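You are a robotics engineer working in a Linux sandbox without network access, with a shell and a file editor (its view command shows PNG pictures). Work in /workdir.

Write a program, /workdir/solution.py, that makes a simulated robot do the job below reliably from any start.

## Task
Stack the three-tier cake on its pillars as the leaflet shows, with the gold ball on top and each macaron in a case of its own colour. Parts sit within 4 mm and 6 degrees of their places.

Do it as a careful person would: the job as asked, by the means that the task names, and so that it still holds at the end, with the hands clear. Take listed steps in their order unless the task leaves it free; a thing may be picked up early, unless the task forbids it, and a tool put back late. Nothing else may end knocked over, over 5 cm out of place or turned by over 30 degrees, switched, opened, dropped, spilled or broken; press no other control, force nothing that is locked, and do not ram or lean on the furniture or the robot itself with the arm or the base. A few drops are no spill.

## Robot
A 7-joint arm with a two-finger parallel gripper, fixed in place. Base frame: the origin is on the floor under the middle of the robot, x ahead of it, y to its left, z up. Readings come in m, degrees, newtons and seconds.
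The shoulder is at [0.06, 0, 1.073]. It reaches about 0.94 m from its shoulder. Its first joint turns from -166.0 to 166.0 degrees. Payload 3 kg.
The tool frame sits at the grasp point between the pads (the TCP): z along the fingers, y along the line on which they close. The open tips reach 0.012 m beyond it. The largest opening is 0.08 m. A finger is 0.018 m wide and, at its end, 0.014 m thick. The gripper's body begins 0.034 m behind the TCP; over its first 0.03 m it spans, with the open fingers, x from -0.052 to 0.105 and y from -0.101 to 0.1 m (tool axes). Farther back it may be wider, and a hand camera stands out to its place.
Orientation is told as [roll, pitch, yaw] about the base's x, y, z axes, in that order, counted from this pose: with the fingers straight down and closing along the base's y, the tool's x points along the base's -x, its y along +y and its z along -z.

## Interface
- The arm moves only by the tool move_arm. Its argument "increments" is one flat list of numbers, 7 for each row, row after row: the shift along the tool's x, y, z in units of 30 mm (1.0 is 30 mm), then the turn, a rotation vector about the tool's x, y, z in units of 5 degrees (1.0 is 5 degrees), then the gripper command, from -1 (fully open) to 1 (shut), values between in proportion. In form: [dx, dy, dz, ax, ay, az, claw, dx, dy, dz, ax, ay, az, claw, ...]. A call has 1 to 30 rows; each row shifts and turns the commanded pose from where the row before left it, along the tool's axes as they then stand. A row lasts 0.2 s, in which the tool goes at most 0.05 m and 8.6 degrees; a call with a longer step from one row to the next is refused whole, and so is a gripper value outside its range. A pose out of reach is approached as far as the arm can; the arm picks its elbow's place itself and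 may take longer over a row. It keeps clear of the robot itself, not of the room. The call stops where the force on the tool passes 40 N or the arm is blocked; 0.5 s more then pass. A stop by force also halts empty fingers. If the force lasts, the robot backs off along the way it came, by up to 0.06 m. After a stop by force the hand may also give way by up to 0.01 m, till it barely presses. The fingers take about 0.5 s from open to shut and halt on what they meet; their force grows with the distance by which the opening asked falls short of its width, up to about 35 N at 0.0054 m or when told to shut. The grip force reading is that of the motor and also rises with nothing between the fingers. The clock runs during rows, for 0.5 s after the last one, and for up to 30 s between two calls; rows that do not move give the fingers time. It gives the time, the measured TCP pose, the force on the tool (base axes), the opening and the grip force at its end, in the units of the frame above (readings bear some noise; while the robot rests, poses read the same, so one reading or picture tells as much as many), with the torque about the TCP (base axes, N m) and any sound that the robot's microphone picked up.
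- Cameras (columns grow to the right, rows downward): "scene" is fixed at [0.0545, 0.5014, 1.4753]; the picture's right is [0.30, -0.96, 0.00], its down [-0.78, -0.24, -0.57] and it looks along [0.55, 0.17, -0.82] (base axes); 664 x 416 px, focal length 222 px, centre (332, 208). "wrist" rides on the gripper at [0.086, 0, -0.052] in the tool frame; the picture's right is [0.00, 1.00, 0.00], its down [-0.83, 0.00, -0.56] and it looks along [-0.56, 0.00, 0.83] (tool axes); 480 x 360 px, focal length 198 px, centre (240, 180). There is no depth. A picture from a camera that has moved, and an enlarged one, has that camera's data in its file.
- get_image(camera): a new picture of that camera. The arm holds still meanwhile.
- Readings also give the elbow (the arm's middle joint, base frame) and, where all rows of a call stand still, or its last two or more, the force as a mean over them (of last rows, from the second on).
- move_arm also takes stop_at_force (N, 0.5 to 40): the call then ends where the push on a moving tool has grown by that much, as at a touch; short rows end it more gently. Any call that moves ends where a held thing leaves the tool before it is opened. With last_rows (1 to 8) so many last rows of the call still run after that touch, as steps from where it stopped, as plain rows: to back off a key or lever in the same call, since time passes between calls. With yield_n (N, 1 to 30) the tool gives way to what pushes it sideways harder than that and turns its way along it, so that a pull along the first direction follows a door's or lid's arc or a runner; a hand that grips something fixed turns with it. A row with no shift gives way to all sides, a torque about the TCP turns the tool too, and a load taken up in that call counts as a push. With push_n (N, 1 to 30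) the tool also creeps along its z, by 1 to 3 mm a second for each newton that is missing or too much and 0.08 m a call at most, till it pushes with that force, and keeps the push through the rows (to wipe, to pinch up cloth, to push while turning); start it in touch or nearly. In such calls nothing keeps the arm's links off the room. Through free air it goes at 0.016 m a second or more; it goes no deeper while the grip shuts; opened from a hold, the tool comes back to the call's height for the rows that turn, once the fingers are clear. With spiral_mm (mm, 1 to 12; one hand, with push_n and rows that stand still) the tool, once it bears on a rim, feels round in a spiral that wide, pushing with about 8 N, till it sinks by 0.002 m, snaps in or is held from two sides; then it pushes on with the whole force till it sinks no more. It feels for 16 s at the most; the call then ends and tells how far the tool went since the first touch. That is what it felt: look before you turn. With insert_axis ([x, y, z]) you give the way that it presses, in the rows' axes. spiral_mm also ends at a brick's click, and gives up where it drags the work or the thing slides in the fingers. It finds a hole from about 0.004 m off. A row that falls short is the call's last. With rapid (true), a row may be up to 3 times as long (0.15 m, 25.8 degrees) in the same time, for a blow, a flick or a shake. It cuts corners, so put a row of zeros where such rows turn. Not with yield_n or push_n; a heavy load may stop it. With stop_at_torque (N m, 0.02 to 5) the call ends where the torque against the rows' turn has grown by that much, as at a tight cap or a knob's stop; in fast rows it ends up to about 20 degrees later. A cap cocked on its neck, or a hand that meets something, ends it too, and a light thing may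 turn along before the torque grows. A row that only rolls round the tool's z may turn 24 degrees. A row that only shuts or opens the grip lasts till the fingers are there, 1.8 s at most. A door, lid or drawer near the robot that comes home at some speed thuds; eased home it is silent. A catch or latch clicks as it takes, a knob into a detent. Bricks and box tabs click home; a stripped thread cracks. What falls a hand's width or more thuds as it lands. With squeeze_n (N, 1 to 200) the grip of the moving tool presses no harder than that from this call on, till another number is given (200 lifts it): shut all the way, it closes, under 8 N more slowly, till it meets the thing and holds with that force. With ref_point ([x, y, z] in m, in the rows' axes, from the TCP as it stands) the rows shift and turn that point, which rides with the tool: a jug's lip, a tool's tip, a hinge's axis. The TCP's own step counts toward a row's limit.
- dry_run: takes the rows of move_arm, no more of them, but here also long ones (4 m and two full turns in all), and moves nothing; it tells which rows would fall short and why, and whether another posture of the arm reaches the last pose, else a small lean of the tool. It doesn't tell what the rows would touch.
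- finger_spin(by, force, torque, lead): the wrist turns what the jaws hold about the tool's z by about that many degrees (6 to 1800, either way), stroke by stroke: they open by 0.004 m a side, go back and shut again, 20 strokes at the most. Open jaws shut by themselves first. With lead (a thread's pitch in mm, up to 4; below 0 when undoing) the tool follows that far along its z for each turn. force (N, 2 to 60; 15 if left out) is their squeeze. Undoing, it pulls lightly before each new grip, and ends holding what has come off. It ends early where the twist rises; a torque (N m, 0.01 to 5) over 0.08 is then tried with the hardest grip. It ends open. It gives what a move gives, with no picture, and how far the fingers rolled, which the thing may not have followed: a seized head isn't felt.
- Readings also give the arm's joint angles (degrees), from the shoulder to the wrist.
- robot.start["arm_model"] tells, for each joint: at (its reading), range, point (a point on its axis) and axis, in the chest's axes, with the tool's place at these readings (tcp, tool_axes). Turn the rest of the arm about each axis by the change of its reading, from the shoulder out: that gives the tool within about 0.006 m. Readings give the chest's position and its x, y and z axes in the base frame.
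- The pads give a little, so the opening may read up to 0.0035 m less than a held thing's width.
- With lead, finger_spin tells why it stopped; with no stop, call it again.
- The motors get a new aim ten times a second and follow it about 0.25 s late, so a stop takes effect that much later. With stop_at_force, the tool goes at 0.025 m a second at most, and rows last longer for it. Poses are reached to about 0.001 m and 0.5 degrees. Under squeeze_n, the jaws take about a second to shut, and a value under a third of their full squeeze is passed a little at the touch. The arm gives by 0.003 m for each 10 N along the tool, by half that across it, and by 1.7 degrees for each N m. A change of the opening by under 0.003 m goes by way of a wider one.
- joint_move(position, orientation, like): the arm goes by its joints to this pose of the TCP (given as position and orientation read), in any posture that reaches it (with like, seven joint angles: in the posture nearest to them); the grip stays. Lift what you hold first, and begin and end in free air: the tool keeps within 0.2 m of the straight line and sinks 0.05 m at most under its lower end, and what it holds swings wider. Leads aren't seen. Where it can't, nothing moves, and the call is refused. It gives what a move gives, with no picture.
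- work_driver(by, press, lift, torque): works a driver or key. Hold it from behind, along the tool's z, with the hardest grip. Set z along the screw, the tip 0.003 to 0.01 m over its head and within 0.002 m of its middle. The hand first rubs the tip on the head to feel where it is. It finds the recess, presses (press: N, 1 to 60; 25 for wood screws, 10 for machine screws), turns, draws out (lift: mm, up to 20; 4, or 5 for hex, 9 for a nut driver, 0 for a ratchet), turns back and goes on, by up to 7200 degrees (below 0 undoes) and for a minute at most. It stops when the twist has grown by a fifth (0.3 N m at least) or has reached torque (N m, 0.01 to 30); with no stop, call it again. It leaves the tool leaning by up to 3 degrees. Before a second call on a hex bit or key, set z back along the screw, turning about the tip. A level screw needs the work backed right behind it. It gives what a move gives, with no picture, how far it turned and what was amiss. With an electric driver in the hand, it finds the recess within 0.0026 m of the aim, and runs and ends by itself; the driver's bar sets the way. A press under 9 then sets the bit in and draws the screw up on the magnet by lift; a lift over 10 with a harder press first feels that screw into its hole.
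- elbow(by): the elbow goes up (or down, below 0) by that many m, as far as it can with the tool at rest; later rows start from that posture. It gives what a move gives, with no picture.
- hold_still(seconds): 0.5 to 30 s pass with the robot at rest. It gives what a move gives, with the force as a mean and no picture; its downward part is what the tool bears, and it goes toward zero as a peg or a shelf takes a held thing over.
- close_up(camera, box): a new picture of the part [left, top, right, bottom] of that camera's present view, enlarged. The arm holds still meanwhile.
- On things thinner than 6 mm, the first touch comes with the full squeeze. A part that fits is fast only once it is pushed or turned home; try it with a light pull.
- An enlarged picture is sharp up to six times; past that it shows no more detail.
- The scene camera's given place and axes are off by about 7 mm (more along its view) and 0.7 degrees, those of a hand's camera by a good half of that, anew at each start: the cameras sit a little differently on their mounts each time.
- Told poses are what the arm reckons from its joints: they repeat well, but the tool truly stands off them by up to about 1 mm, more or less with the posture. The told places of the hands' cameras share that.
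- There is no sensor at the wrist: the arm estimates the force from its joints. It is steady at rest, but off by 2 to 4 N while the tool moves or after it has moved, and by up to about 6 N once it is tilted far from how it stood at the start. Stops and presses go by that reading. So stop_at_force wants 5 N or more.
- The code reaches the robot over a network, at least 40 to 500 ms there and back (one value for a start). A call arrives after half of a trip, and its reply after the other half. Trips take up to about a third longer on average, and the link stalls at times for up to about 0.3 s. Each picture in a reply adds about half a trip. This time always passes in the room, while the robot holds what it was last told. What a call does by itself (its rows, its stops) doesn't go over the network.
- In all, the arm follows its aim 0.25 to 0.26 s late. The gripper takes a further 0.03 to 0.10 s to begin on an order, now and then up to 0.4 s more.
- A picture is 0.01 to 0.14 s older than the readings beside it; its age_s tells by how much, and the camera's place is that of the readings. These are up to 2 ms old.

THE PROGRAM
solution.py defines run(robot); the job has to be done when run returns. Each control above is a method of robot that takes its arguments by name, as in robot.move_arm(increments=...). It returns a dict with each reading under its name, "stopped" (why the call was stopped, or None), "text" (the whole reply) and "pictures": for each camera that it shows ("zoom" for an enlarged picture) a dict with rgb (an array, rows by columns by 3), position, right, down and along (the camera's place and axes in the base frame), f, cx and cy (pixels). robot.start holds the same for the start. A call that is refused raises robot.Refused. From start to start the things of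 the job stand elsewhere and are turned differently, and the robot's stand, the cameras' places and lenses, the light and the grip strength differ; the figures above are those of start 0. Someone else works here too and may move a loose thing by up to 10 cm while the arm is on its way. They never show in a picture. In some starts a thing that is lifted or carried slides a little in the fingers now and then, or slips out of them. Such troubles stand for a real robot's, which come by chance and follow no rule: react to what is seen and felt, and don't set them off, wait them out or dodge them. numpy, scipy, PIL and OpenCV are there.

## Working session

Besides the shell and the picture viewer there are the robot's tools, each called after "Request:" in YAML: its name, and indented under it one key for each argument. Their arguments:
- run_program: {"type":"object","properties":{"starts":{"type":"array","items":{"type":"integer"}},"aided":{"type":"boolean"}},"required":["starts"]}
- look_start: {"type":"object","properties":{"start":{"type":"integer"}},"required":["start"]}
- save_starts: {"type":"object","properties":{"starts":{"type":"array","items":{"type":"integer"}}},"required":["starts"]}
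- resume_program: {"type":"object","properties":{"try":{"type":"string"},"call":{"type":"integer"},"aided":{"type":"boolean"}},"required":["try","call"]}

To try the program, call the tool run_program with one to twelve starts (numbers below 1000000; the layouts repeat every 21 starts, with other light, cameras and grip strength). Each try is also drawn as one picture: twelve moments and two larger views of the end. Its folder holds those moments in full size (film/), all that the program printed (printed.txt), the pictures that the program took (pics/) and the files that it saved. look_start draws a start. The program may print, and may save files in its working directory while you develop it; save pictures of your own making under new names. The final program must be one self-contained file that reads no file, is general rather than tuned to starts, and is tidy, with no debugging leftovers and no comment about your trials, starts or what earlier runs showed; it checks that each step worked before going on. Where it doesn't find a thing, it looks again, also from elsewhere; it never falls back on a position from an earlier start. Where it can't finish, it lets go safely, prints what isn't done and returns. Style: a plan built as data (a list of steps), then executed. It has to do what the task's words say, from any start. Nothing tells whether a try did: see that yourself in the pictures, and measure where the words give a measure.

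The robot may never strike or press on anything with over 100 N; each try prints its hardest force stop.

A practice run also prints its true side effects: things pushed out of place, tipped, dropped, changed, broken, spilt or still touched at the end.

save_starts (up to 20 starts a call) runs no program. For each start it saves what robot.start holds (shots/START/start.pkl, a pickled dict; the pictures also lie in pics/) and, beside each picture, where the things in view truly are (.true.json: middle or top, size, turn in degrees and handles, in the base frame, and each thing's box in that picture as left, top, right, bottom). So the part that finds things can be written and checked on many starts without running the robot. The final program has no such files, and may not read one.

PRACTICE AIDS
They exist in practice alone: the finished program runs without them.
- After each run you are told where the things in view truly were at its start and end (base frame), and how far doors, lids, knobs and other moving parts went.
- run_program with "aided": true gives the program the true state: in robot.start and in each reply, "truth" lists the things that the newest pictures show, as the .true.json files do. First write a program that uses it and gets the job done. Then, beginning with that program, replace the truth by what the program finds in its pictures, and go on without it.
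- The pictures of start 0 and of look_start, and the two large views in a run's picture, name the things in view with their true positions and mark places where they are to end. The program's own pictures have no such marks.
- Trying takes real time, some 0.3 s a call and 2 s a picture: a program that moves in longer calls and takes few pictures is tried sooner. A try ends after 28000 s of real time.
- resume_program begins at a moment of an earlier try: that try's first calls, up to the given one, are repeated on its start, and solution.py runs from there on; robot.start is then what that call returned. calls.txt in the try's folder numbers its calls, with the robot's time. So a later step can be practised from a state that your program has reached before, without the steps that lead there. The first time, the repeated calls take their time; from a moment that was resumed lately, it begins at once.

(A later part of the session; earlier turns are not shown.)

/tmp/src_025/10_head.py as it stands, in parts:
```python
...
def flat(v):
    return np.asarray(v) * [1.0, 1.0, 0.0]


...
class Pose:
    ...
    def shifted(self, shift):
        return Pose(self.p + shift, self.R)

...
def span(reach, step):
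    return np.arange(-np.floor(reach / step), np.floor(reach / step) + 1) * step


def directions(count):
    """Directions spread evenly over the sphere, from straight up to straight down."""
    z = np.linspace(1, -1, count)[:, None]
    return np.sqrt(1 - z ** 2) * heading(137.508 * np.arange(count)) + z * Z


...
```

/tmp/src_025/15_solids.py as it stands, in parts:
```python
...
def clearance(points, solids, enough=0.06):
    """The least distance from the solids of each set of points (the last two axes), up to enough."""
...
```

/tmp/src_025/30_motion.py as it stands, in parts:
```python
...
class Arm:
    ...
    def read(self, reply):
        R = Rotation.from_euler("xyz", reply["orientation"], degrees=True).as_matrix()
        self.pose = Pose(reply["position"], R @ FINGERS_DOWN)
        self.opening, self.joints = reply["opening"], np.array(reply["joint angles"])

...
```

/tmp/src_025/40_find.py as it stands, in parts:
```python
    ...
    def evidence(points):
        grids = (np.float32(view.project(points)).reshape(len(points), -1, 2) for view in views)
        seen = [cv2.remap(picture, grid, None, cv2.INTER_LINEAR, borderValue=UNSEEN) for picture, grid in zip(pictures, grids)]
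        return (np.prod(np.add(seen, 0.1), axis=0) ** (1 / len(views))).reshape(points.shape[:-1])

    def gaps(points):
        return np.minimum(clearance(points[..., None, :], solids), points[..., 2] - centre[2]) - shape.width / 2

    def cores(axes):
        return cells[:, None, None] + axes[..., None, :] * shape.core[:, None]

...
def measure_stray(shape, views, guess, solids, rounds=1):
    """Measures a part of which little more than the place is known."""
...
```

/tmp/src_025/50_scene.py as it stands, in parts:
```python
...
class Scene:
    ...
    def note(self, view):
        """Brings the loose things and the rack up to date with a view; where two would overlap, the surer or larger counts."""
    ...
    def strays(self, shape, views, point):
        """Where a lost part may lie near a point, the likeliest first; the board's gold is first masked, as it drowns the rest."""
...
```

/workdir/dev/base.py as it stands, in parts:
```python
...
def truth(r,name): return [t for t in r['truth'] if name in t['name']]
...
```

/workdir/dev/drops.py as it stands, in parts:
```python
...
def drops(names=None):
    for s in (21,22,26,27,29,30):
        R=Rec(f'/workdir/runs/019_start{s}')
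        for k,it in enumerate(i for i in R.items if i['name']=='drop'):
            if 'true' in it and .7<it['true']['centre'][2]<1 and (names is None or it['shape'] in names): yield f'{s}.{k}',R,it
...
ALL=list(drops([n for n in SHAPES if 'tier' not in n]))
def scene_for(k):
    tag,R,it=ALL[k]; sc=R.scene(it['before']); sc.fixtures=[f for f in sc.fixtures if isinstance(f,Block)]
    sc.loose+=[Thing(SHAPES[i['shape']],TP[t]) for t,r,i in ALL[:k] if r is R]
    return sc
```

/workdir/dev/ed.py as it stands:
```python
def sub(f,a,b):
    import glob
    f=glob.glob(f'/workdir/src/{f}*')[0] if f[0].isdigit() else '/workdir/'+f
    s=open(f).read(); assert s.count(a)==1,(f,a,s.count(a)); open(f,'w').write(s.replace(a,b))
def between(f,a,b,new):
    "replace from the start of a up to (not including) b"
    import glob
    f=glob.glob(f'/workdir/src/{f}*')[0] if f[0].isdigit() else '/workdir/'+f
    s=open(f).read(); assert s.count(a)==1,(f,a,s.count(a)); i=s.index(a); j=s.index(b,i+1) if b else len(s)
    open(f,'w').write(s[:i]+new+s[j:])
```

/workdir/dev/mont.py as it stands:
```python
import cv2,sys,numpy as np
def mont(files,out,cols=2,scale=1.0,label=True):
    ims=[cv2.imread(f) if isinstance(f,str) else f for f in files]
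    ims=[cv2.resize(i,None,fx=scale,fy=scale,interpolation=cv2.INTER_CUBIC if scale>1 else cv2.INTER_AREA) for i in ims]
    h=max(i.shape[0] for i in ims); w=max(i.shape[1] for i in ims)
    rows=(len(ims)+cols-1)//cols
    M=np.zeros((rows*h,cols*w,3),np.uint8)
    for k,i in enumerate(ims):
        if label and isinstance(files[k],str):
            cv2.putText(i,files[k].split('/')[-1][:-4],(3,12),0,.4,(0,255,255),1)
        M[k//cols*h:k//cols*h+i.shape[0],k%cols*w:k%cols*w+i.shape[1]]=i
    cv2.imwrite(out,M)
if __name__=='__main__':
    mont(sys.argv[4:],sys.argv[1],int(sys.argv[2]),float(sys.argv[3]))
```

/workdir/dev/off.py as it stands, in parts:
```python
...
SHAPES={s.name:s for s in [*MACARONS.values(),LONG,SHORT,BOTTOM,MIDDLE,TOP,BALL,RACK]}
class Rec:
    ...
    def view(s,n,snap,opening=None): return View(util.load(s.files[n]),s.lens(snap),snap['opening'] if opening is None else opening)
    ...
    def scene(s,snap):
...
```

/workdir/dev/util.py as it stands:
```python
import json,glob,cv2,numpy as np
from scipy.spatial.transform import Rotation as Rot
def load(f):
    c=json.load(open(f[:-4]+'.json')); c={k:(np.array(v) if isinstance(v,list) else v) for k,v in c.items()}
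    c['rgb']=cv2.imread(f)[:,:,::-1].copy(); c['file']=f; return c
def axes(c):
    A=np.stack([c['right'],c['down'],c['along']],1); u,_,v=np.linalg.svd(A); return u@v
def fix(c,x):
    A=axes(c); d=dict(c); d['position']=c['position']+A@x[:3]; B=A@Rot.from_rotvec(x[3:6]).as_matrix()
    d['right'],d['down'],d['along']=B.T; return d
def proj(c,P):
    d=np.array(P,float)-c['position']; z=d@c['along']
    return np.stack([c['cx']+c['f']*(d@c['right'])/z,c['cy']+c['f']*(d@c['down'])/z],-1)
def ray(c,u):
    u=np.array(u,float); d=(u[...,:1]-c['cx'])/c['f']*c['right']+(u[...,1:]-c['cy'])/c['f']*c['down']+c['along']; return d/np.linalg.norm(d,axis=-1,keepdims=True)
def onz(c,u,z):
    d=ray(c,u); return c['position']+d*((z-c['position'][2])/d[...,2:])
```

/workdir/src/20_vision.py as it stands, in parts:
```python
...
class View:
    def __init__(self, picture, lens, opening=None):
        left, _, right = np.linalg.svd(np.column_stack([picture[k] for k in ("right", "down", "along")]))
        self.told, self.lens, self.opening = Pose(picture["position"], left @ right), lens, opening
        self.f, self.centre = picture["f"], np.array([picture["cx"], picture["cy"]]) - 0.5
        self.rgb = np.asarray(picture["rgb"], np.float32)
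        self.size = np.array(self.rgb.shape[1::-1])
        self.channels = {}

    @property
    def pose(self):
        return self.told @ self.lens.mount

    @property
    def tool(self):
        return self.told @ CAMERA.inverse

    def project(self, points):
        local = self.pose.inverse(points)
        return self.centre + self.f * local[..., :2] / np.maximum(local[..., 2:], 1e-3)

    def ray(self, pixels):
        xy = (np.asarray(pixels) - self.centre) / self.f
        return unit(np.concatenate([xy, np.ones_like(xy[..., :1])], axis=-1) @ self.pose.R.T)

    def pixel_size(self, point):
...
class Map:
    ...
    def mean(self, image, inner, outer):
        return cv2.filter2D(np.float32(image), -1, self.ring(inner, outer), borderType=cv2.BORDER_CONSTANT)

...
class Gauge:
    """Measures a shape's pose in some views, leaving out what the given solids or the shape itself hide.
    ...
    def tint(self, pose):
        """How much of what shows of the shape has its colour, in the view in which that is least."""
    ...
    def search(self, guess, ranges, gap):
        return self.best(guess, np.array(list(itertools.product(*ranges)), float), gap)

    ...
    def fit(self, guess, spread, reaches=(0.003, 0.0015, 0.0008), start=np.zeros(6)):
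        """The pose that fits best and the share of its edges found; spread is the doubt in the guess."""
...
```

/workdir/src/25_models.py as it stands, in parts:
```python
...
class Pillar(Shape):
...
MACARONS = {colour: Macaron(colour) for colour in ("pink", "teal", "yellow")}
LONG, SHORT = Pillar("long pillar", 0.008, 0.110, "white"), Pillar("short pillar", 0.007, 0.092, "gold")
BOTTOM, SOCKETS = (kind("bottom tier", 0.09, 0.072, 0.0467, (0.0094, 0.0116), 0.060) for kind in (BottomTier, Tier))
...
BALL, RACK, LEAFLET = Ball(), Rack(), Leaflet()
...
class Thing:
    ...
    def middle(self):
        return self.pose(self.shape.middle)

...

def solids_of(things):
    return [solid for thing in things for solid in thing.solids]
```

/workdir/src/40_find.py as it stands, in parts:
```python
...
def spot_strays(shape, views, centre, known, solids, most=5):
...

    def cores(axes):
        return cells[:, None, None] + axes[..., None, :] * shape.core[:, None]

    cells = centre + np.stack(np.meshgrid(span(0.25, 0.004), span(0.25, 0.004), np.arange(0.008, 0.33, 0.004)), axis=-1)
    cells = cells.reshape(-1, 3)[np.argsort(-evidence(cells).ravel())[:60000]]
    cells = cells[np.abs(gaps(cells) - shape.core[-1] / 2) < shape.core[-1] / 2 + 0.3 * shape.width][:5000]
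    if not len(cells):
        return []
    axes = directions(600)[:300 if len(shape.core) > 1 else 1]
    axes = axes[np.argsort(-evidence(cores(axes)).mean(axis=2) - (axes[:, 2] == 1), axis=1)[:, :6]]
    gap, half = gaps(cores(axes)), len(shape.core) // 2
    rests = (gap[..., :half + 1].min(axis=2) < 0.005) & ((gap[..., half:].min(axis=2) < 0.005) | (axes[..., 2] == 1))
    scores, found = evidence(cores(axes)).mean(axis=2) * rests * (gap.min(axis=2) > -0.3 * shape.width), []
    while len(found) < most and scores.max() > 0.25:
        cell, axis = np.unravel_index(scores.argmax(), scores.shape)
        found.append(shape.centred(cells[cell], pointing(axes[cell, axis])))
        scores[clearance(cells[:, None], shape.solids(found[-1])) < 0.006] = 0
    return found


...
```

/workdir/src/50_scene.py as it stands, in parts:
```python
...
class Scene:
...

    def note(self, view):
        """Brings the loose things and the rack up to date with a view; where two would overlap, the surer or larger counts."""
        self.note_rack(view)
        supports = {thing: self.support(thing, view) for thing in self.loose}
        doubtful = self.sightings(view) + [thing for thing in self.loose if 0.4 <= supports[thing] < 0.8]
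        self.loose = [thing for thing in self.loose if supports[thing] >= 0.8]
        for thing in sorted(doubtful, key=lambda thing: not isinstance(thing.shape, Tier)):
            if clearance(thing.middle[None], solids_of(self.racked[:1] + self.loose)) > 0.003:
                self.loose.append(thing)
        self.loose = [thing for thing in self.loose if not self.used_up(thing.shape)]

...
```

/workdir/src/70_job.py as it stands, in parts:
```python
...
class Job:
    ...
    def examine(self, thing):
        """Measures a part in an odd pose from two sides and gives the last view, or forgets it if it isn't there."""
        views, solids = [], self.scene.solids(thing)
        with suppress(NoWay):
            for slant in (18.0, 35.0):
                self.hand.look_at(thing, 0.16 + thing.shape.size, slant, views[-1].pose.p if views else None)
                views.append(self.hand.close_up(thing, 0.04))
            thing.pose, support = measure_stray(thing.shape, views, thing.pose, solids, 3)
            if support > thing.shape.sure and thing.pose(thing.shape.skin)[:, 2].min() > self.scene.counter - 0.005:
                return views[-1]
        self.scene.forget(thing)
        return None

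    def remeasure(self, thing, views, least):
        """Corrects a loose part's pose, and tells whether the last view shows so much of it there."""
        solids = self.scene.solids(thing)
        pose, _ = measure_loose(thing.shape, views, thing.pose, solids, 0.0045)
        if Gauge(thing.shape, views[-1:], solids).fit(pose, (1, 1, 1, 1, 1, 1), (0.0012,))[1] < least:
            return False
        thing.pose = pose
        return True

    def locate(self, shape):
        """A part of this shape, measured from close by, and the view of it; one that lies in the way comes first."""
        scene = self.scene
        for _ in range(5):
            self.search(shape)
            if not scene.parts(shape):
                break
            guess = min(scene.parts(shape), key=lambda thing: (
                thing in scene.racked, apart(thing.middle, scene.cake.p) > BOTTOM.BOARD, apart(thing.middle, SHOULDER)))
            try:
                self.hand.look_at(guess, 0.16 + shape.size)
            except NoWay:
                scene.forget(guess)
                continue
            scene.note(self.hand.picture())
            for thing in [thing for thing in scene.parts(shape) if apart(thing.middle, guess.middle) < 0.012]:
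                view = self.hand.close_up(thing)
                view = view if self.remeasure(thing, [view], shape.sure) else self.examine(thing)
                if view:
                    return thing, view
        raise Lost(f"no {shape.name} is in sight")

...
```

```bash
cd /workdir; cat dev/off.py dev/t_stray.py dev/drops.py dev/t_tint.py dev/trailer.py dev/build.sh dev/ed.py; ls runs; ls runs/025*
```

```text
import sys,glob,json,time,pickle; sys.path.insert(0,'/workdir/dev')
for f in sorted(glob.glob('/workdir/src/[1-8]*.py')): exec(compile(open(f).read(),f,'exec'))
import util
from mont import mont
np.set_printoptions(precision=4,suppress=True,linewidth=170)
def truth0(s): return json.load(open(f'/workdir/shots/{s}/pics/000_scene.true.json'))['things']
def canvas(view,scale=1): return cv2.resize(np.uint8(view.rgb[:,:,::-1]),None,fx=scale,fy=scale,interpolation=cv2.INTER_CUBIC)
def overlay(view,shape,pose,scale=1,col=(0,255,0),im=None,solids=()):
    if im is None: im=canvas(view,scale)
    for e in Gauge(shape,[view],solids).edges(pose):
        for u in view.project(pose(e.points)): cv2.circle(im,tuple(np.int32(((u+.5)*scale-.5)*8)),5,col,-1,cv2.LINE_AA,3)
    return im
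def survey_views(s):
    cal=pickle.load(open('/workdir/dev/cals.pkl','rb'))[s]
    lens=Lens(cal[2]); lens.mount=Pose(cal[0],cal[1])
    fs=sorted(glob.glob(f'/workdir/runs/009_start{s}/pics/*.png'))
    V=[View(util.load(f),lens,.08) for f in fs[1:]]
    return V,upright(cal[3],cal[4])

SHAPES={s.name:s for s in [*MACARONS.values(),LONG,SHORT,BOTTOM,MIDDLE,TOP,BALL,RACK]}
class Rec:
    def __init__(s,d):
        s.d=d; r=pickle.load(open(d+'/rec.pkl','rb')); s.items=r['items']; s.truth=r['truth']; s.start=r.get('start')
        s.files=[f for f in sorted(glob.glob(d+'/pics/*.png'),key=lambda f:int(f.split('/')[-1].split('_')[0])) if not f.split('/')[-1].startswith('000')]
    def lens(s,snap):
        l=Lens(snap['white']); l.mount=Pose(*snap['mount']); return l
    def view(s,n,snap,opening=None): return View(util.load(s.files[n]),s.lens(snap),snap['opening'] if opening is None else opening)
    def un(s,x,snap):
        if isinstance(x,list): return [s.un(y,snap) for y in x]
        if isinstance(x,tuple):
            if x[0]=='view': return s.view(x[1],snap,x[2])
            if x[0]=='pose': return Pose(*x[1])
            if x[0]=='thing': return Thing(SHAPES[x[1]],Pose(*x[2]))
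            if x[0]=='shape': return SHAPES[x[1]]
        return x
    def scene(s,snap):
        sc=Scene.__new__(Scene); sc.counter=snap['counter']; sc.fixtures=[]; sc.covered=[]
        for k,d in snap['fixtures']:
            f=globals()[k].__new__(globals()[k]); f.__dict__.update(d)
            if k=='Block': f.corners=Pose(f.centre,f.axes)(box_skin(*zip(-f.half,f.half),1.0)); sc.fixtures.append(f)
        sc.scene_camera=Drum(Pose([0,3,3]),.05,0,.1); sc.cases=snap.get('cases') or next((i['result'] for i in s.items if i['name']=='survey' and 'result' in i),[])
        for g in ('built','racked','loose'): setattr(sc,g,[Thing(SHAPES[n],Pose(*p)) for n,p in snap[g]])
        sc.front,sc.side=(snap.get(k) and Pose(*snap[k]) for k in ('front','side'))
        return sc
    def true(s,n,shape,near):
        T=[t for t in s.truth[n] if t['name']==shape.name.replace('gold ','chocolate ')]
        return min(T,key=lambda t:np.linalg.norm(np.array(t['centre'])-near)) if T else None
def sheet(ims,cols,out='/tmp/m.png',scale=1):
    ims=[cv2.resize(i,None,fx=scale,fy=scale,interpolation=cv2.INTER_AREA) for i in ims]
    while len(ims)%cols: ims.append(ims[0]*0)
    cv2.imwrite(out,np.vstack([np.hstack(ims[i:i+cols]) for i in range(0,len(ims),cols)]))
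np.set_printoptions(precision=0,suppress=True)
class RB:
    def __init__(s,st): s.start=st
def mk(R,sn,s):
    job=Job(RB(pickle.load(open(f'shots/{s}/start.pkl','rb')))); job.scene=job.hand.scene=R.scene(sn)
    job.arm.aim=Pose(*sn['aim']); job.arm.pose=Pose(*sn['pose']); job.arm.opening=sn['opening']
    if sn['held']: job.hand.held=Thing(SHAPES[sn['held'][0][0]],Pose(*sn['held'][0][1]))
    job.hand.lens=R.lens(sn)
    return job
exec(open('/workdir/dev/drops.py').read())
import multiprocessing as mp
def one(k):
    tag,R,it=ALL[k]; sn=it['before']; sc=scene_for(k); shape=SHAPES[it['shape']]; t=time.time()
    V=[R.view(n,sn,.08) for n in it['wide']]; tp=TP[tag]; c=tp(shape.middle)
    C=sc.strays(shape,V,flat(it['at'])+sc.counter*Z)
    rank=[j for j,th in enumerate(C) if np.linalg.norm(th.middle-c)<.02]; txt=f'{len(C)} rank {rank}'
    ok=False
    if rank and it['zoom']:
        Vz=[R.view(n,sn,.08) for n in it['zoom']]; p,s=measure_stray(shape,Vz,C[rank[0]].pose,sc.solids(),3)
        e,a=np.linalg.norm(p(shape.middle)-c)*1e3,min(angle_between(p.axis,v.axis) for v in shape.variants(tp)); txt+=f' close {s:.2f} {e:.1f}mm {a:.0f}d'; ok=e<3 and a<8 and s>shape.sure
    return f"{k:2d} {tag:5s} {shape.name[:6]:6s} z{(c[2]-sc.counter)*1e3:3.0f} t{tp.lean:3.0f} {'OK ' if ok else 'BAD'} {txt} {time.time()-t:.0f}s"
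if __name__=='__main__':
    ks=[int(a) for a in sys.argv[1:]] or range(len(ALL))
    with mp.Pool(2) as P: res=P.map(one,ks,1)
    print('\n'.join(res))
exec(open('/workdir/dev/off.py').read())
def drops(names=None):
    for s in (21,22,26,27,29,30):
        R=Rec(f'/workdir/runs/019_start{s}')
        for k,it in enumerate(i for i in R.items if i['name']=='drop'):
            if 'true' in it and .7<it['true']['centre'][2]<1 and (names is None or it['shape'] in names): yield f'{s}.{k}',R,it
def crop(view,c,half=.09,out=160):
    u=view.project(np.array(c)); h=half/view.pixel_size(np.array(c))
    M=np.float32([[2*h/out,0,u[0]-h],[0,2*h/out,u[1]-h]])
    return cv2.warpAffine(np.uint8(view.rgb[:,:,::-1]),M,(out,out),flags=cv2.INTER_CUBIC|cv2.WARP_INVERSE_MAP)
TP={k:v and Pose(*v) for k,v in pickle.load(open('/workdir/dev/droppose.pkl','rb')).items()} if glob.glob('/workdir/dev/droppose.pkl') else {}
ALL=list(drops([n for n in SHAPES if 'tier' not in n]))
def scene_for(k):
    tag,R,it=ALL[k]; sc=R.scene(it['before']); sc.fixtures=[f for f in sc.fixtures if isinstance(f,Block)]
    sc.loose+=[Thing(SHAPES[i['shape']],TP[t]) for t,r,i in ALL[:k] if r is R]
    return sc
exec(open('/workdir/dev/off.py').read())
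import multiprocessing as mp,os,collections
def one(d):
    try: R=Rec(d)
    except Exception: return []
    out=[]
    for it in R.items:
        if it['name'] not in('remeasure','examine') or not it.get('result'): continue
        sn=it['after']
        if not sn.get('front'): continue
        th=R.un(it['args_after'][0],sn)
        if isinstance(th.shape,Tier): continue
        try:
            V=R.un(it['args'][1],sn)[:1] if it['name']=='remeasure' else [R.view(sn['pic']-k,sn) for k in (1,0)]
            sc=R.scene(sn)
        except Exception as e: continue
        if it['name']=='remeasure' and len(it['args'][1])>1: continue
        T=R.true(sn['pic'],th.shape,th.middle)
        c=th.pose(.036*Z) if th.shape is BALL else th.middle
        err=np.linalg.norm(np.array(T['centre'])-c) if T else 9
        me=[t for t in sc.loose+sc.racked if t.shape is th.shape and apart(t.middle,th.middle)<1e-6]
        so=sc.solids(*me); sk=th.pose(th.shape.skin)
        out.append((d[5:],sn['pic'],it['name'],th.shape.name,err,Gauge(th.shape,V,so).tint(th.pose),min(clearance(sk,so),sk[:,2].min()-sc.counter),th.pose.lean))
    return out
with mp.Pool(2) as p: D=sum(p.map(one,sorted(glob.glob('runs/01[5-9]*')+glob.glob('runs/02[0-5]*'))),[])
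np.set_printoptions(precision=2)
for nm in sorted({d[3] for d in D}):
    G=[d for d in D if d[3]==nm and d[4]<.012]
    print(nm,len(G),'tint',np.percentile([d[5] for d in G],[0,1,5,25,50]),'gap',np.percentile([d[6]*1e3 for d in G if d[7]>25 or 'mac' in nm] or [0],[0,2,50,98,100]))
for d in D:
    if d[4]>=.012 or d[5]<.6 or (d[2]=='examine'): print(d[0],d[1],d[2][:4],d[3],f'err {d[4]*1e3:.0f} tint {d[5]:.2f} gap {d[6]*1e3:.0f} lean {d[7]:.0f}')

# ======== dev logging ========
import time as _time, traceback as _tb, pickle as _pk
_LOG=open('log.txt','w'); _S={'truth':{}, 'n':0,'t':0}
np.set_printoptions(precision=1,suppress=True,linewidth=200)
_REC={'truth':[],'items':[]}
_vi=View.__init__
def _vinit(self,*a,**k): _vi(self,*a,**k); self.n=len(_REC['truth'])-1
View.__init__=_vinit
def _p(p): return (p.p.copy(),p.R.copy())
def _snap(h):
    sc=h.scene; g=lambda G:[(t.shape.name,_p(t.pose)) for t in G]
    return dict(counter=sc.counter,cases=sc.cases,fixtures=[(type(f).__name__,dict(f.__dict__)) for f in sc.fixtures],built=g(sc.built),racked=g(sc.racked),loose=g(sc.loose),held=g([h.held]) if h.held else None,aim=_p(h.arm.aim),pose=_p(h.arm.pose),opening=h.arm.opening,white=h.lens.white,mount=_p(h.lens.mount),front=sc.front and _p(sc.front),side=sc.side and _p(sc.side),n=_S['n'],pic=len(_REC['truth'])-1)
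def _ser(x):
    if isinstance(x,View): return ('view',x.n,x.opening)
    if isinstance(x,Pose): return ('pose',_p(x))
    if isinstance(x,Thing): return ('thing',x.shape.name,_p(x.pose))
    if isinstance(x,Shape): return ('shape',x.name)
    if isinstance(x,Grip): return ('grip',_p(x.pose))
    if isinstance(x,(Drum,Block)): return ('solid',)
    if isinstance(x,Step): return ('step',x.label)
    if isinstance(x,(list,tuple)): return [_ser(y) for y in x[:12]]
    return x
def _log(*a): print(f"[{_S['n']} p{len(_REC['truth'])-1}]",*a,file=_LOG,flush=True)
def _f(p): return f"{p.p*1e3} yaw {p.yaw:.1f} lean {p.lean:.1f}"
def _h(p): return f"{p.p*1e3} r {apart(p.p,SHOULDER):.2f} q {Postures([p]).angles[0].round()[[0,4,5,6]]} lean {angle_between(p.axis,-Z):.0f}"
def _err(shape,pose):
    nm=shape.name.replace('gold ','chocolate '); c=pose(.036*Z) if shape is BALL else pose(shape.middle)
    T=[t for t in _S.get('now',[]) if t['name']==nm]
    if not T: return 'no truth'
    t=min(T,key=lambda t:np.linalg.norm(np.array(t['centre'])-c))
    return f"err {(c-t['centre'])*1e3} tilt {pose.lean:.1f}/{t['tilt']}"+(f" dyaw {wrap(pose.yaw-t['yaw']-45,90):.1f}" if isinstance(shape,Tier) else '')
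class _Spy:
    def __init__(s,r): s._r=r; s.start=r.start; s.Refused=r.Refused
    def __getattr__(s,k):
        f=getattr(s._r,k)
        def g(**kw):
            if _S['n']>1300 or len(_REC['truth'])>300: raise RuntimeError('dev cap')
            r=f(**kw); _S['n']+=1; _S['t']=r.get('time_s',_S['t'])
            if r.get('pictures'): _S['now']=r.get('truth',[]); _REC['truth'].append(_S['now'])
            if r.get('stopped'): _log('   stopped:',str(r['stopped'])[:110],r.get('ft_force'))
            snd=[l for l in r.get('text','').split('\n') if 'sound' in l.lower() or 'heard' in l.lower()]
            if snd and k!='dry_run': _log('   ',snd)
            if k=='dry_run' and 'would fall short' in r: _log('   dry:',r['text'][:200].replace('\n',' | '))
            _S['last']=r; _S['g']=r.get('grip_force',_S.get('g'))
            return r
        return g
def _wrap(cls,name,after):
    f=getattr(cls,name)
    def g(self,*a,**k):
        t=_time.process_time()
        h=getattr(self,'hand',self); item=dict(name=name,args=_ser(a),before=_snap(h))
        try: r=f(self,*a,**k)
        except Trouble as e:
            _log(name,'TROUBLE',type(e).__name__,e); item['trouble']=str(e); _REC['items'].append(item); raise
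        if name!='travel': item.update(result=_ser(r),after=_snap(h),args_after=_ser(a)); _REC['items'].append(item)
        m=after(self,r,*a,**k)
        if m: _log(name,m,f'({_time.process_time()-t:.1f})')
        return r
    setattr(cls,name,g)
_fit=Gauge.fit
def _gfit(self,*a,**k):
    r=_fit(self,*a,**k); _S.setdefault('sup',[]).append(round(r[1],2)); return r
Gauge.fit=_gfit
_wrap(Job,'survey',lambda s,r:f"cake {_f(s.scene.cake)} at {s.scene.front.inverse(s.scene.cake.p)*1e3} mount {s.hand.lens.mount.p*1e3} loose {sorted(t.shape.name[:4] for t in s.scene.loose)} racked {len(s.scene.racked)} fixtures {len(s.scene.fixtures)}")
_wrap(Job,'remeasure',lambda s,r,t,*a,**k:f"{t.shape.name} {r} {_S['sup'][-2:]} {_err(t.shape,t.pose)}")
_wrap(Job,'find_feet',lambda s,r,t:f"{_S['sup'][-2:]} {_err(t.shape,t.pose)}")
_wrap(Job,'choose_grips',lambda s,r,t,*a:f"{len(r)} {_h(t.pose@r[0].pose) if r else ''}")
_wrap(Job,'reach_for',lambda s,r,t,*a:f"{_S['sup'][-1]}" if isinstance(t.shape,Tier) else None)
_wrap(Job,'measure_held',lambda s,r:f"{_S['sup'][-2:]} open {s.arm.opening*1e3:.1f} g{_S.get('g')} in hand {s.hand.held.middle*1e3} axis {np.degrees(np.arcsin(s.hand.held.pose.axis[:2]))} {_err(s.hand.held.shape,s.hand.load.pose)}")
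_wrap(Job,'track',lambda s,r,b:f"{_S['sup'][-1]} moved {(r.p-b.pose.p)*1e3} {r.yaw-b.pose.yaw:.1f}")
_wrap(Job,'lower',lambda s,r,t,d:f"{r} off {(s.hand.load.pose.p-t.p)*1e3} hand {_h(s.arm.pose)}")
_wrap(Job,'inspect',lambda s,r,st:f"{_S['sup'][-1]} off seat {(s.seat(st).inverse(s.scene.built[-1].middle)-st.shape.middle)*1e3} {_err(st.shape,s.scene.built[-1].pose)}")
_wrap(Job,'examine',lambda s,r,t:f"{t.shape.name} {bool(r)} {max(_S['sup'][-5:])} at {s.scene.front.inverse(t.middle)*1e3} {_err(t.shape,t.pose)}")
_fs=find_stick
def find_stick(views,pose,solids):
    r=_fs(views,pose,solids); _log('stick',r is not pose,f'{r.lean:.0f}',[round(angle_between(v.pose.p-pose(BALL.middle),Z)) for v in views]); return r
_st=Scene.strays
def _strays(s,shape,views,point):
    r=_st(s,shape,views,point); _log('strays',shape.name,'near',s.front.inverse(point)*1e3,[s.front.inverse(t.middle)*1e3 for t in r],'truth',[(s.front.inverse(t['centre'])*1e3,t['tilt']) for t in _S.get('now',[]) if t['name']==shape.name.replace('gold ','chocolate ')]); return r
Scene.strays=_strays
_wrap(Job,'slides_to_edge',lambda s,r,t,*a:f"{len(r)} from {s.scene.front.inverse(t.pose.p)*1e3} yaw {t.pose.yaw:.0f} to "+(f"{s.scene.front.inverse(r[0][0].p)*1e3} yaw {r[0][0].yaw:.0f} grip {bearing(t.pose.R@r[0][1].pose.p)+45:.0f}" if r else 'None'))
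_wrap(Job,'slide',lambda s,r,t,v,p,g:f"{t.shape.name} to {s.scene.front.inverse(p.p)*1e3} {_h(p@g.pose)} real q {s.arm.joints}")
_sw=Hand.swing_to
def _swing(s,goal):
    q=s.arm.joints; r=_sw(s,goal)
    if not r or abs(q[4]-s.arm.joints[4])>60 or q[5]<10: _log('swing',r,q.round(),'->',s.arm.joints.round(),'z',round(s.arm.aim.p[2],2))
    return r
Hand.swing_to=_swing
_wrap(Job,'put_down',lambda s,r,p:f"{s.scene.loose[-1].shape.name} {s.scene.front.inverse(s.scene.loose[-1].middle)*1e3}")
_wrap(Job,'grasp',lambda s,r,t,*a:f"{_h(s.arm.pose)} real q {_S['last'].get('joint angles')} open {s.arm.opening*1e3:.1f}" if isinstance(t.shape,Tier) or t.shape is BALL else None)
_wrap(Hand,'travel',lambda *a,**k:None)
_wrap(Job,'locate',lambda *a,**k:None)
_wrap(Job,'let_go',lambda s,r:' '.join(f"{t['centre']} t{t['tilt']}" for t in _S['last'].get('truth',[]) if t['name']==r.shape.name.replace('gold ','chocolate ') and np.linalg.norm(t['centre']-r.middle)<.03))
_do=Job.do
def _jdo(self,step):
    _log('==',step.label,self.failures)
    try: return _do(self,step)
    except Exception as e: _log('TROUBLE',type(e).__name__,e,'' if isinstance(e,Trouble) else _tb.format_exc()); raise
Job.do=_jdo
_run=run
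def run(robot):
    t=_time.time()
    try: _run(_Spy(robot))
    except Exception: print(_tb.format_exc()[-900:]); _log(_tb.format_exc())
    _REC['start']={k:v for k,v in robot.start.items() if k!='pictures'}; _pk.dump(_REC,open('rec.pkl','wb'))
    _log('end real',round(_time.time()-t),'cpu',round(_time.process_time()))
#!/bin/bash
# build.sh [extra dev files...]
cd /workdir; cat src/*.py "$@" > solution.py; python3 -m py_compile solution.py && wc -l solution.py
def sub(f,a,b):
    import glob
    f=glob.glob(f'/workdir/src/{f}*')[0] if f[0].isdigit() else '/workdir/'+f
    s=open(f).read(); assert s.count(a)==1,(f,a,s.count(a)); open(f,'w').write(s.replace(a,b))
def between(f,a,b,new):
    "replace from the start of a up to (not including) b"
    import glob
    f=glob.glob(f'/workdir/src/{f}*')[0] if f[0].isdigit() else '/workdir/'+f
    s=open(f).read(); assert s.count(a)==1,(f,a,s.count(a)); i=s.index(a); j=s.index(b,i+1) if b else len(s)
    open(f,'w').write(s[:i]+new+s[j:])
002_start3
003_start3
004_start0
005_start0
006_start0
006_start3
007_start3
008_start0
009_start0
009_start1
009_start2
009_start3
009_start4
009_start5
009_start6
009_start7
009_start8
009_start9
010_start3
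011_start0
011_start5
012_start0
012_start1
012_start2
012_start3
012_start4
012_start5
012_start6
012_start7
012_start8
012_start9
013_start0
013_start3
013_start5
014_start3
014_start5
015_start0
015_start1
015_start3
015_start5
015_start7
015_start8
016_start1
016_start7
017_start0
017_start1
017_start3
017_start4
017_start7
017_start9
018_start0
019_start21
019_start22
019_start23
019_start24
019_start26
019_start27
019_start29
019_start30
020_start23
021_start0
021_start1
021_start23
021_start27
021_start3
021_start4
021_start5
021_start8
022_start0
022_start1
022_start23
022_start27
022_start3
022_start4
022_start5
022_start7
022_start8
022_start9
023_start0
024_start0
024_start3
024_start4
024_start8
025_start42
025_start43
025_start45
025_start46
025_start47
025_start48
025_start49
025_start50
runs/025_start42:
calls.txt
film
film.png
log.txt
pics
printed.txt
rec.pkl
solution.py

runs/025_start43:
calls.txt
film
film.png
log.txt
pics
printed.txt
rec.pkl
solution.py

runs/025_start45:
calls.txt
film
film.png
log.txt
pics
printed.txt
solution.py

runs/025_start46:
calls.txt
film
film.png
log.txt
pics
printed.txt
rec.pkl
solution.py

runs/025_start47:
calls.txt
film
film.png
log.txt
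pics
printed.txt
rec.pkl
solution.py

runs/025_start48:
calls.txt
film
film.png
log.txt
pics
printed.txt
rec.pkl
solution.py

runs/025_start49:
calls.txt
film
film.png
log.txt
pics
printed.txt
rec.pkl
solution.py

runs/025_start50:
calls.txt
film
film.png
log.txt
pics
printed.txt
rec.pkl
solution.py
```

```bash
cd /workdir; export OMP_NUM_THREADS=1; tail -25 runs/025_start45/log.txt | cut -c1-220; cat runs/025_start45/printed.txt | tail; tail -8 runs/025_start45/calls.txt | cut -c1-200; free -m; cat > /tmp/mem.py <<'E'
exec(open('/workdir/dev/drops.py').read())
import resource,tracemalloc
ks=[k for k,(t,R,it) in enumerate(ALL) if 'short' in it['shape']][:2]
for k in ks:
    tag,R,it=ALL[k]; sn=it['before']; sc=scene_for(k); shape=SHAPES[it['shape']]; t=time.time()
    V=[R.view(n,sn,.08) for n in it['wide']]
    print('before',resource.getrusage(resource.RUSAGE_SELF).ru_maxrss/1e3)
    tracemalloc.start()
    sc.note(V[0]); print('note',tracemalloc.get_traced_memory()[1]/1e6,time.time()-t); tracemalloc.reset_peak()
    C=sc.strays(shape,V,flat(it['at'])+sc.counter*Z)
    print('strays',tracemalloc.get_traced_memory()[1]/1e6,resource.getrusage(resource.RUSAGE_SELF).ru_maxrss/1e3,time.time()-t); tracemalloc.stop()
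E
python3 /tmp/mem.py
```

```text
[499 p127] remeasure short pillar True [0.96, 0.96] err [-0.2 -1.3 -0.3] tilt 0.2/0 (0.1)
[499 p127] choose_grips 6 [717.7 204.6 821.7] r 0.69 q [  17.    0.   44. -150.] lean 0 (0.1)
[503 p128] remeasure short pillar True [0.99, 0.98] err [-0.1 -1.4  0.4] tilt 0.1/0 (0.1)
[510 p129] measure_held [0.98, 0.65] open 13.4 g20.7 in hand [ 0.2  1.2 30.4] axis [0.  0.1] err [ 0.  -1.4  0.2] tilt 0.4/0 (0.2)
[513 p130] measure_held [0.98, 0.99] open 13.4 g20.5 in hand [ 0.   1.  30.2] axis [0.2 0.2] err [-0.3 -1.8  0.5] tilt 0.3/0 (0.2)
[514 p131] track 0.88 moved [ 0.4 -0.1  0. ] -0.6 (0.2)
[519 p131] lower True off [ 0.1 -0.4  0.6] hand [536.2 332.2 942.5] r 0.58 q [  35.   -0.   46. -145.] lean 0 (0.0)
[524 p131] let_go [0.537, 0.333, 0.912] t0 (0.0)
[528 p133] inspect 0.99 off seat [ 0.5 -0.4  0.2] err [-0.3 -1.2 -0.2] tilt 0.7/0 (0.2)
[528 p133] == short pillar 2 into the middle tier 0
[532 p135] remeasure short pillar True [0.97, 0.95] err [-0.5 -1.4  0.1] tilt 0.1/0 (0.1)
[532 p135] choose_grips 6 [751.5 173.5 822.1] r 0.71 q [  14.    0.   47. -138.] lean 0 (0.1)
[536 p136] remeasure short pillar True [0.99, 1.0] err [-0.6 -1.4  0.4] tilt 0.2/0 (0.1)
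[543 p137] measure_held [0.9, 0.99] open 12.8 g18.9 in hand [-0.2  1.2 53.4] axis [-0.1 -0.2] err [-0.1 -1.2  0.1] tilt 0.3/0 (0.2)
[546 p138] measure_held [1.0, 0.95] open 12.8 g19.5 in hand [-0.5  1.  53.6] axis [ 0.  -0.2] err [-0.4 -1.5  0.2] tilt 0.5/0 (0.2)
[547 p139] track 0.88 moved [ 0.2  0.2 -0.1] -0.3 (0.2)
[550 p139]    stopped: stopped in row 6: the held thing left the tool; the commanded pose is now the measured one [-0.4, -0.2, 0.0]
[550 p139] lower TROUBLE Slipped it slipped from the fingers
[550 p139] TROUBLE Slipped it slipped from the fingers 
[553 p139] == short pillar 2 into the middle tier 1
[562 p142] strays short pillar near [-47.7 223.3   0. ] [array([203.1, 290.5,   4.3]), array([203.4, 288.5,  30.4]), array([-48.7, 222.6, 171.3]), array([269.5, 253. ,  49.7])] truth [(array([ -0. , 224. , 171.5]), 0), (
[569 p144] examine short pillar True 0.92 at [203.3 289.    4.4] err [-59.1  92.4 -47.1] tilt 90.0/0 (1.7)
[581 p148] strays short pillar near [216.2 283.7   0. ] [array([241.5, 329.2,  26.6]), array([244.6, 249.5,  26.2]), array([212.8, 272.5, -10.3]), array([-46.5, 221.8, 170.3])] truth [(array([ -0. , 224. , 171.5]), 0), (
[587 p150] examine short pillar False 0.7 at [236.6 332.9  47.9] err [-4.6 99.9 -3.6] tilt 89.8/0 (2.1)
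[593 p152] examine short pillar True 0.99 at [243.  248.4  23.9] err [-59.7  35.5 -27.6] tilt 90.0/0 (1.7)
yellow macaron into case 4: there is no clear way to the next pose
yellow macaron into case 4: there is no clear way to the next pose
short pillar 2 into the middle tier: it slipped from the fingers
598 909.7 s move_arm
599 909.8 s get_image
600 911.4 s dry_run
601 914.0 s move_arm
602 914.1 s get_image
603 916.0 s dry_run
604 917.8 s move_arm
605 917.9 s get_image
               total        used        free      shared  buff/cache   available
Mem:            3984         347        3206          13         665        3637
Swap:              0           0           0
before 142.4
note 62.177774 5.425094127655029
strays 1423.668007 1547.524 44.779226541519165
before 1547.524
note 62.314094 4.444230318069458
strays 1423.451465 1551.256 44.21042275428772
```

```bash
cd /workdir; export OMP_NUM_THREADS=1; python3 - <<'E'
exec(open('/workdir/dev/ed.py').read())
sub('25','Pillar("short pillar", 0.007, 0.092, "gold")','Pillar("short pillar", 0.007, 0.092, "yellow")')
between('40','    def cores(axes):','    gap, half = gaps','''    def cores(middles, axes):
        return middles[:, None, None] + axes[..., None, :] * shape.core[:, None]

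    def likeliest_axes(middles):
        axes = directions(600)[:300 if len(shape.core) > 1 else 1]
        return axes[np.argsort(-evidence(cores(middles, axes)).mean(axis=2) - (axes[:, 2] == 1), axis=1)[:, :6]]

    cells = centre + np.stack(np.meshgrid(span(0.25, 0.004), span(0.25, 0.004), np.arange(0.008, 0.33, 0.004)), axis=-1)
    cells = cells.reshape(-1, 3)[np.argsort(-np.concatenate([evidence(layer).ravel() for layer in cells]))[:60000]]
    cells = cells[np.abs(gaps(cells) - shape.core[-1] / 2) < shape.core[-1] / 2 + 0.3 * shape.width][:5000]
    if not len(cells):
        return []
    axes = np.vstack([likeliest_axes(cells[first:first + 20]) for first in range(0, len(cells), 20)])
''')
sub('40','gap, half = gaps(cores(axes)), len','gap, half = gaps(cores(cells, axes)), len')
sub('40','scores, found = evidence(cores(axes)).mean','scores, found = evidence(cores(cells, axes)).mean')
sub('50','''    def note(self, view):
''','''    def admit(self, thing, pose, views):
        """Gives a part a measured pose, if it shows its colour there and rests on something; only a hole lets it sink in."""
        shape, solids = thing.shape, self.solids(thing)
        height = pose(shape.skin)[:, 2].min() - self.counter
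        if height < -0.005 or min(height, clearance(pose(shape.skin), solids)) > 0.01:
            return False
        if not isinstance(shape, Tier):
            sunk = clearance(pose(shape.flesh), solids) < -0.002 and not Thing(shape, pose).may_stand_in_hole
            if sunk or Gauge(shape, views, solids).tint(pose) < 0.35:
                return False
        thing.pose = pose.shifted(max(self.counter + shape.resting(shape.middle)[2] - pose(shape.middle)[2], 0.0) * Z)
        return True

    def note(self, view):
''')
sub('50','''            if clearance(thing.middle[None], solids_of(self.racked[:1] + self.loose)) > 0.003:
''','''            vacant = clearance(thing.middle[None], solids_of(self.racked[:1] + self.loose)) > 0.003
            if vacant and (thing in supports or self.admit(thing, thing.pose, [view])):
''')
between('25','    @property\n    def way_out','\n\ndef solids_of','''    @property
    def may_stand_in_hole(self):
        return self.shape in (LONG, SHORT, BALL) and self.pose.lean < 25

    @property
    def way_out(self):
        """The direction in which it is lifted."""
        return self.pose.axis if self.may_stand_in_hole else Z
''')
between('70','            thing.pose, support = measure_stray','                return views[-1]','''            pose, support = measure_stray(thing.shape, views, thing.pose, solids, 3)
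            if support > thing.shape.sure and self.scene.admit(thing, pose, views):
''')
between('70','        if Gauge(thing.shape, views[-1:], solids).fit','\n    def locate','''        _, support = Gauge(thing.shape, views[-1:], solids).fit(pose, (1, 1, 1, 1, 1, 1), (0.0012,))
        return support > least and self.scene.admit(thing, pose, views[:1])
''')
sub('70','''        for _ in range(5):
            self.search(shape)''','''        for _ in range(10):
            self.search(shape)''')
E
python3 /tmp/mem.py
cat > dev/t_note.py <<'E'
exec(open('/workdir/dev/off.py').read())
import multiprocessing as mp
def one(d):
    try: R=Rec(d)
    except Exception: return None
    it=[i for i in R.items if i['name']=='survey' and 'after' in i]
    if not it: return None
    sn=it[0]['after']
    if not sn.get('front'): return None
    sc=R.scene(sn); sc.loose=[]; ns=range(sn['pic']-6,sn['pic']+1); log=[]
    T={tuple(t['centre']):t['name'] for n in ns for t in R.truth[n]}
    def true(th,p=None):
        p=p or th.pose; c=p(.036*Z) if th.shape is BALL else p(th.shape.middle)
        return any(nm==th.shape.name.replace('gold ','chocolate ') and np.linalg.norm(c-np.array(k))<.015 for k,nm in T.items())
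    ad=sc.admit
    def admit(th,p,V):
        r=ad(th,p,V); so=sc.solids(th)
        if not isinstance(th.shape,Tier) or not r: log.append((th.shape.name,bool(true(th,p)),r,Gauge(th.shape,V,so).tint(p),float(clearance(p(th.shape.flesh),so)),p(th.shape.skin)[:,2].min()-sc.counter))
        return r
    sc.admit=admit
    for n in ns: sc.note(R.view(n,sn))
    return d,[(t.shape.name[:4],true(t)) for t in sc.loose],log,[n[:4] for n,_ in sn['loose']]
if __name__=='__main__':
    with mp.Pool(2) as p: D=[x for x in p.map(one,sorted(glob.glob('runs/02[25]*')),1) if x]
    for d,L,log,old in D:
        print(d[5:],'true',sum(t for _,t in L),'ghost',[n for n,t in L if not t],'old',len(old),'missing',[n for n,c in (('pink',2),('teal',2),('yell',2),('gold',1),('midd',1),('top ',1)) if sum(m==n and t for m,t in L)<c])
        for l in log:
            if l[1]!=l[2]: print('     ',l[0],'true' if l[1] else 'ghost',l[2],f'tint {l[3]:.2f} in {l[4]*1e3:.0f} h {l[5]*1e3:.0f}')
    np.set_printoptions(precision=2)
    for nm in ('pink','teal','yell','gold'):
        print(nm,'true tint',np.percentile([l[3] for x in D for l in x[2] if l[0][:4]==nm and l[1]],[0,2,10,50]),'ghosts',[round(l[3],2) for x in D for l in x[2] if l[0][:4]==nm and not l[1]])
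E
python3 dev/t_note.py
```

```text
before 142.312
note 62.170111 4.86541223526001
strays 79.698109 228.988 36.60840392112732
before 228.988
note 62.313582 4.315494537353516
strays 79.54444 230.604 36.13105082511902
022_start0 true 7 ghost ['pink', 'yell', 'teal'] old 11 missing ['pink', 'gold']
      pink macaron ghost True tint 1.00 in 54 h 1
      teal macaron ghost True tint 1.00 in 60 h -1
      yellow macaron ghost True tint 0.50 in 34 h 0
022_start1 true 8 ghost ['pink'] old 10 missing ['pink']
      pink macaron ghost True tint 1.00 in 57 h 0
      pink macaron ghost True tint 0.99 in 49 h 1
      pink macaron ghost True tint 1.00 in 49 h 1
022_start23 true 8 ghost ['pink'] old 10 missing ['pink']
      yellow macaron ghost True tint 0.90 in -1 h -3
      pink macaron ghost True tint 1.00 in 60 h 1
022_start27 true 8 ghost ['pink'] old 9 missing ['pink']
      pink macaron ghost True tint 1.00 in 60 h 1
      pink macaron ghost True tint 0.99 in 60 h 2
      pink macaron ghost True tint 1.00 in 60 h -1
      pink macaron ghost True tint 1.00 in 60 h 0
022_start3 true 8 ghost ['pink'] old 9 missing ['pink']
      pink macaron ghost True tint 1.00 in 50 h -0
022_start4 true 8 ghost ['pink'] old 9 missing ['pink']
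      pink macaron ghost True tint 1.00 in 57 h -1
022_start5 true 8 ghost ['pink'] old 11 missing ['pink']
      pink macaron ghost True tint 1.00 in 60 h 1
      yellow macaron ghost True tint 0.86 in 24 h -0
      yellow macaron ghost True tint 0.79 in 26 h -2
      yellow macaron ghost True tint 0.70 in 24 h -0
022_start7 true 9 ghost [] old 9 missing []
022_start8 true 8 ghost ['pink'] old 9 missing ['pink']
      pink macaron ghost True tint 0.95 in 51 h -3
022_start9 true 8 ghost ['pink', 'teal'] old 11 missing ['pink']
      pink macaron ghost True tint 1.00 in 60 h 3
      pink macaron ghost True tint 0.99 in 59 h 2
      teal macaron ghost True tint 1.00 in 60 h 1
025_start42 true 7 ghost ['pink', 'yell', 'teal'] old 11 missing ['pink', 'gold']
      gold ball true False tint 1.00 in 48 h -6
      yellow macaron ghost True tint 0.88 in 41 h -1
      yellow macaron ghost True tint 0.38 in 60 h -1
      pink macaron ghost True tint 1.00 in 60 h 1
      gold ball true False tint 1.00 in 55 h -6
      yellow macaron ghost True tint 0.93 in 54 h -1
      teal macaron ghost True tint 1.00 in 60 h -1
      gold ball true False tint 1.00 in 51 h -7
      yellow macaron ghost True tint 0.85 in 46 h -1
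      yellow macaron ghost True tint 0.50 in 33 h -0
025_start43 true 8 ghost ['pink'] old 10 missing ['pink']
      pink macaron ghost True tint 1.00 in 58 h -0
      pink macaron ghost True tint 1.00 in 49 h 1
025_start46 true 8 ghost ['pink'] old 9 missing ['pink']
      yellow macaron ghost True tint 0.66 in 60 h -2
      pink macaron ghost True tint 1.00 in 57 h -1
      pink macaron ghost True tint 1.00 in 59 h -3
025_start47 true 8 ghost ['pink'] old 11 missing ['pink']
      yellow macaron ghost True tint 0.88 in 25 h -0
      pink macaron ghost True tint 1.00 in 60 h 0
025_start48 true 8 ghost ['pink', 'pink'] old 10 missing ['pink']
      pink macaron ghost True tint 1.00 in 60 h 1
      pink macaron ghost True tint 0.53 in 37 h -1
      pink macaron ghost True tint 0.99 in 60 h 2
      yellow macaron ghost True tint 0.72 in 52 h -1
025_start49 true 8 ghost ['pink'] old 9 missing ['pink']
      pink macaron ghost True tint 1.00 in 60 h 1
025_start50 true 8 ghost ['pink', 'teal'] old 11 missing ['pink']
      pink macaron ghost True tint 0.92 in 58 h -3
      teal macaron ghost True tint 1.00 in 60 h -1
pink true tint [0.98 0.99 1.   1.  ] ghosts [np.float64(1.0), np.float64(1.0), np.float64(0.99), np.float64(1.0), np.float64(1.0), np.float64(1.0), np.float64(0.99), np.float64(1.0), np.float64(1.0), np.float64(1.0), np.float64(1.0), np.float64(1.0), np.float64(0.95), np.float64(1.0), np.float64(0.99), np.float64(1.0), np.float64(1.0), np.float64(1.0), np.float64(1.0), np.float64(1.0), np.float64(1.0), np.float64(1.0), np.float64(0.53), np.float64(0.99), np.float64(1.0), np.float64(0.92)]
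teal true tint [0.62 0.69 0.94 0.99] ghosts [np.float64(1.0), np.float64(1.0), np.float64(1.0), np.float64(0.06), np.float64(1.0)]
yell true tint [0.96 0.99 1.   1.  ] ghosts [np.float64(0.09), np.float64(0.34), 0.0, np.float64(0.5), 0.0, 0.0, np.float64(0.9), np.float64(0.91), 0.0, 0.0, np.float64(0.16), np.float64(0.17), 0.0, np.float64(0.86), np.float64(0.06), 0.0, 0.0, np.float64(0.79), np.float64(0.7), np.float64(0.28), 0.0, 0.0, 0.0, np.float64(0.1), np.float64(0.88), np.float64(0.38), 0.0, np.float64(0.93), np.float64(0.85), np.float64(0.5), 0.0, 0.0, np.float64(0.66), np.float64(0.21), np.float64(0.21), np.float64(0.88), 0.0, np.float64(0.12), 0.0, np.float64(0.23), np.float64(0.72), np.float64(0.24), 0.0]
gold true tint [0.82 0.87 0.91 1.  ] ghosts []
```

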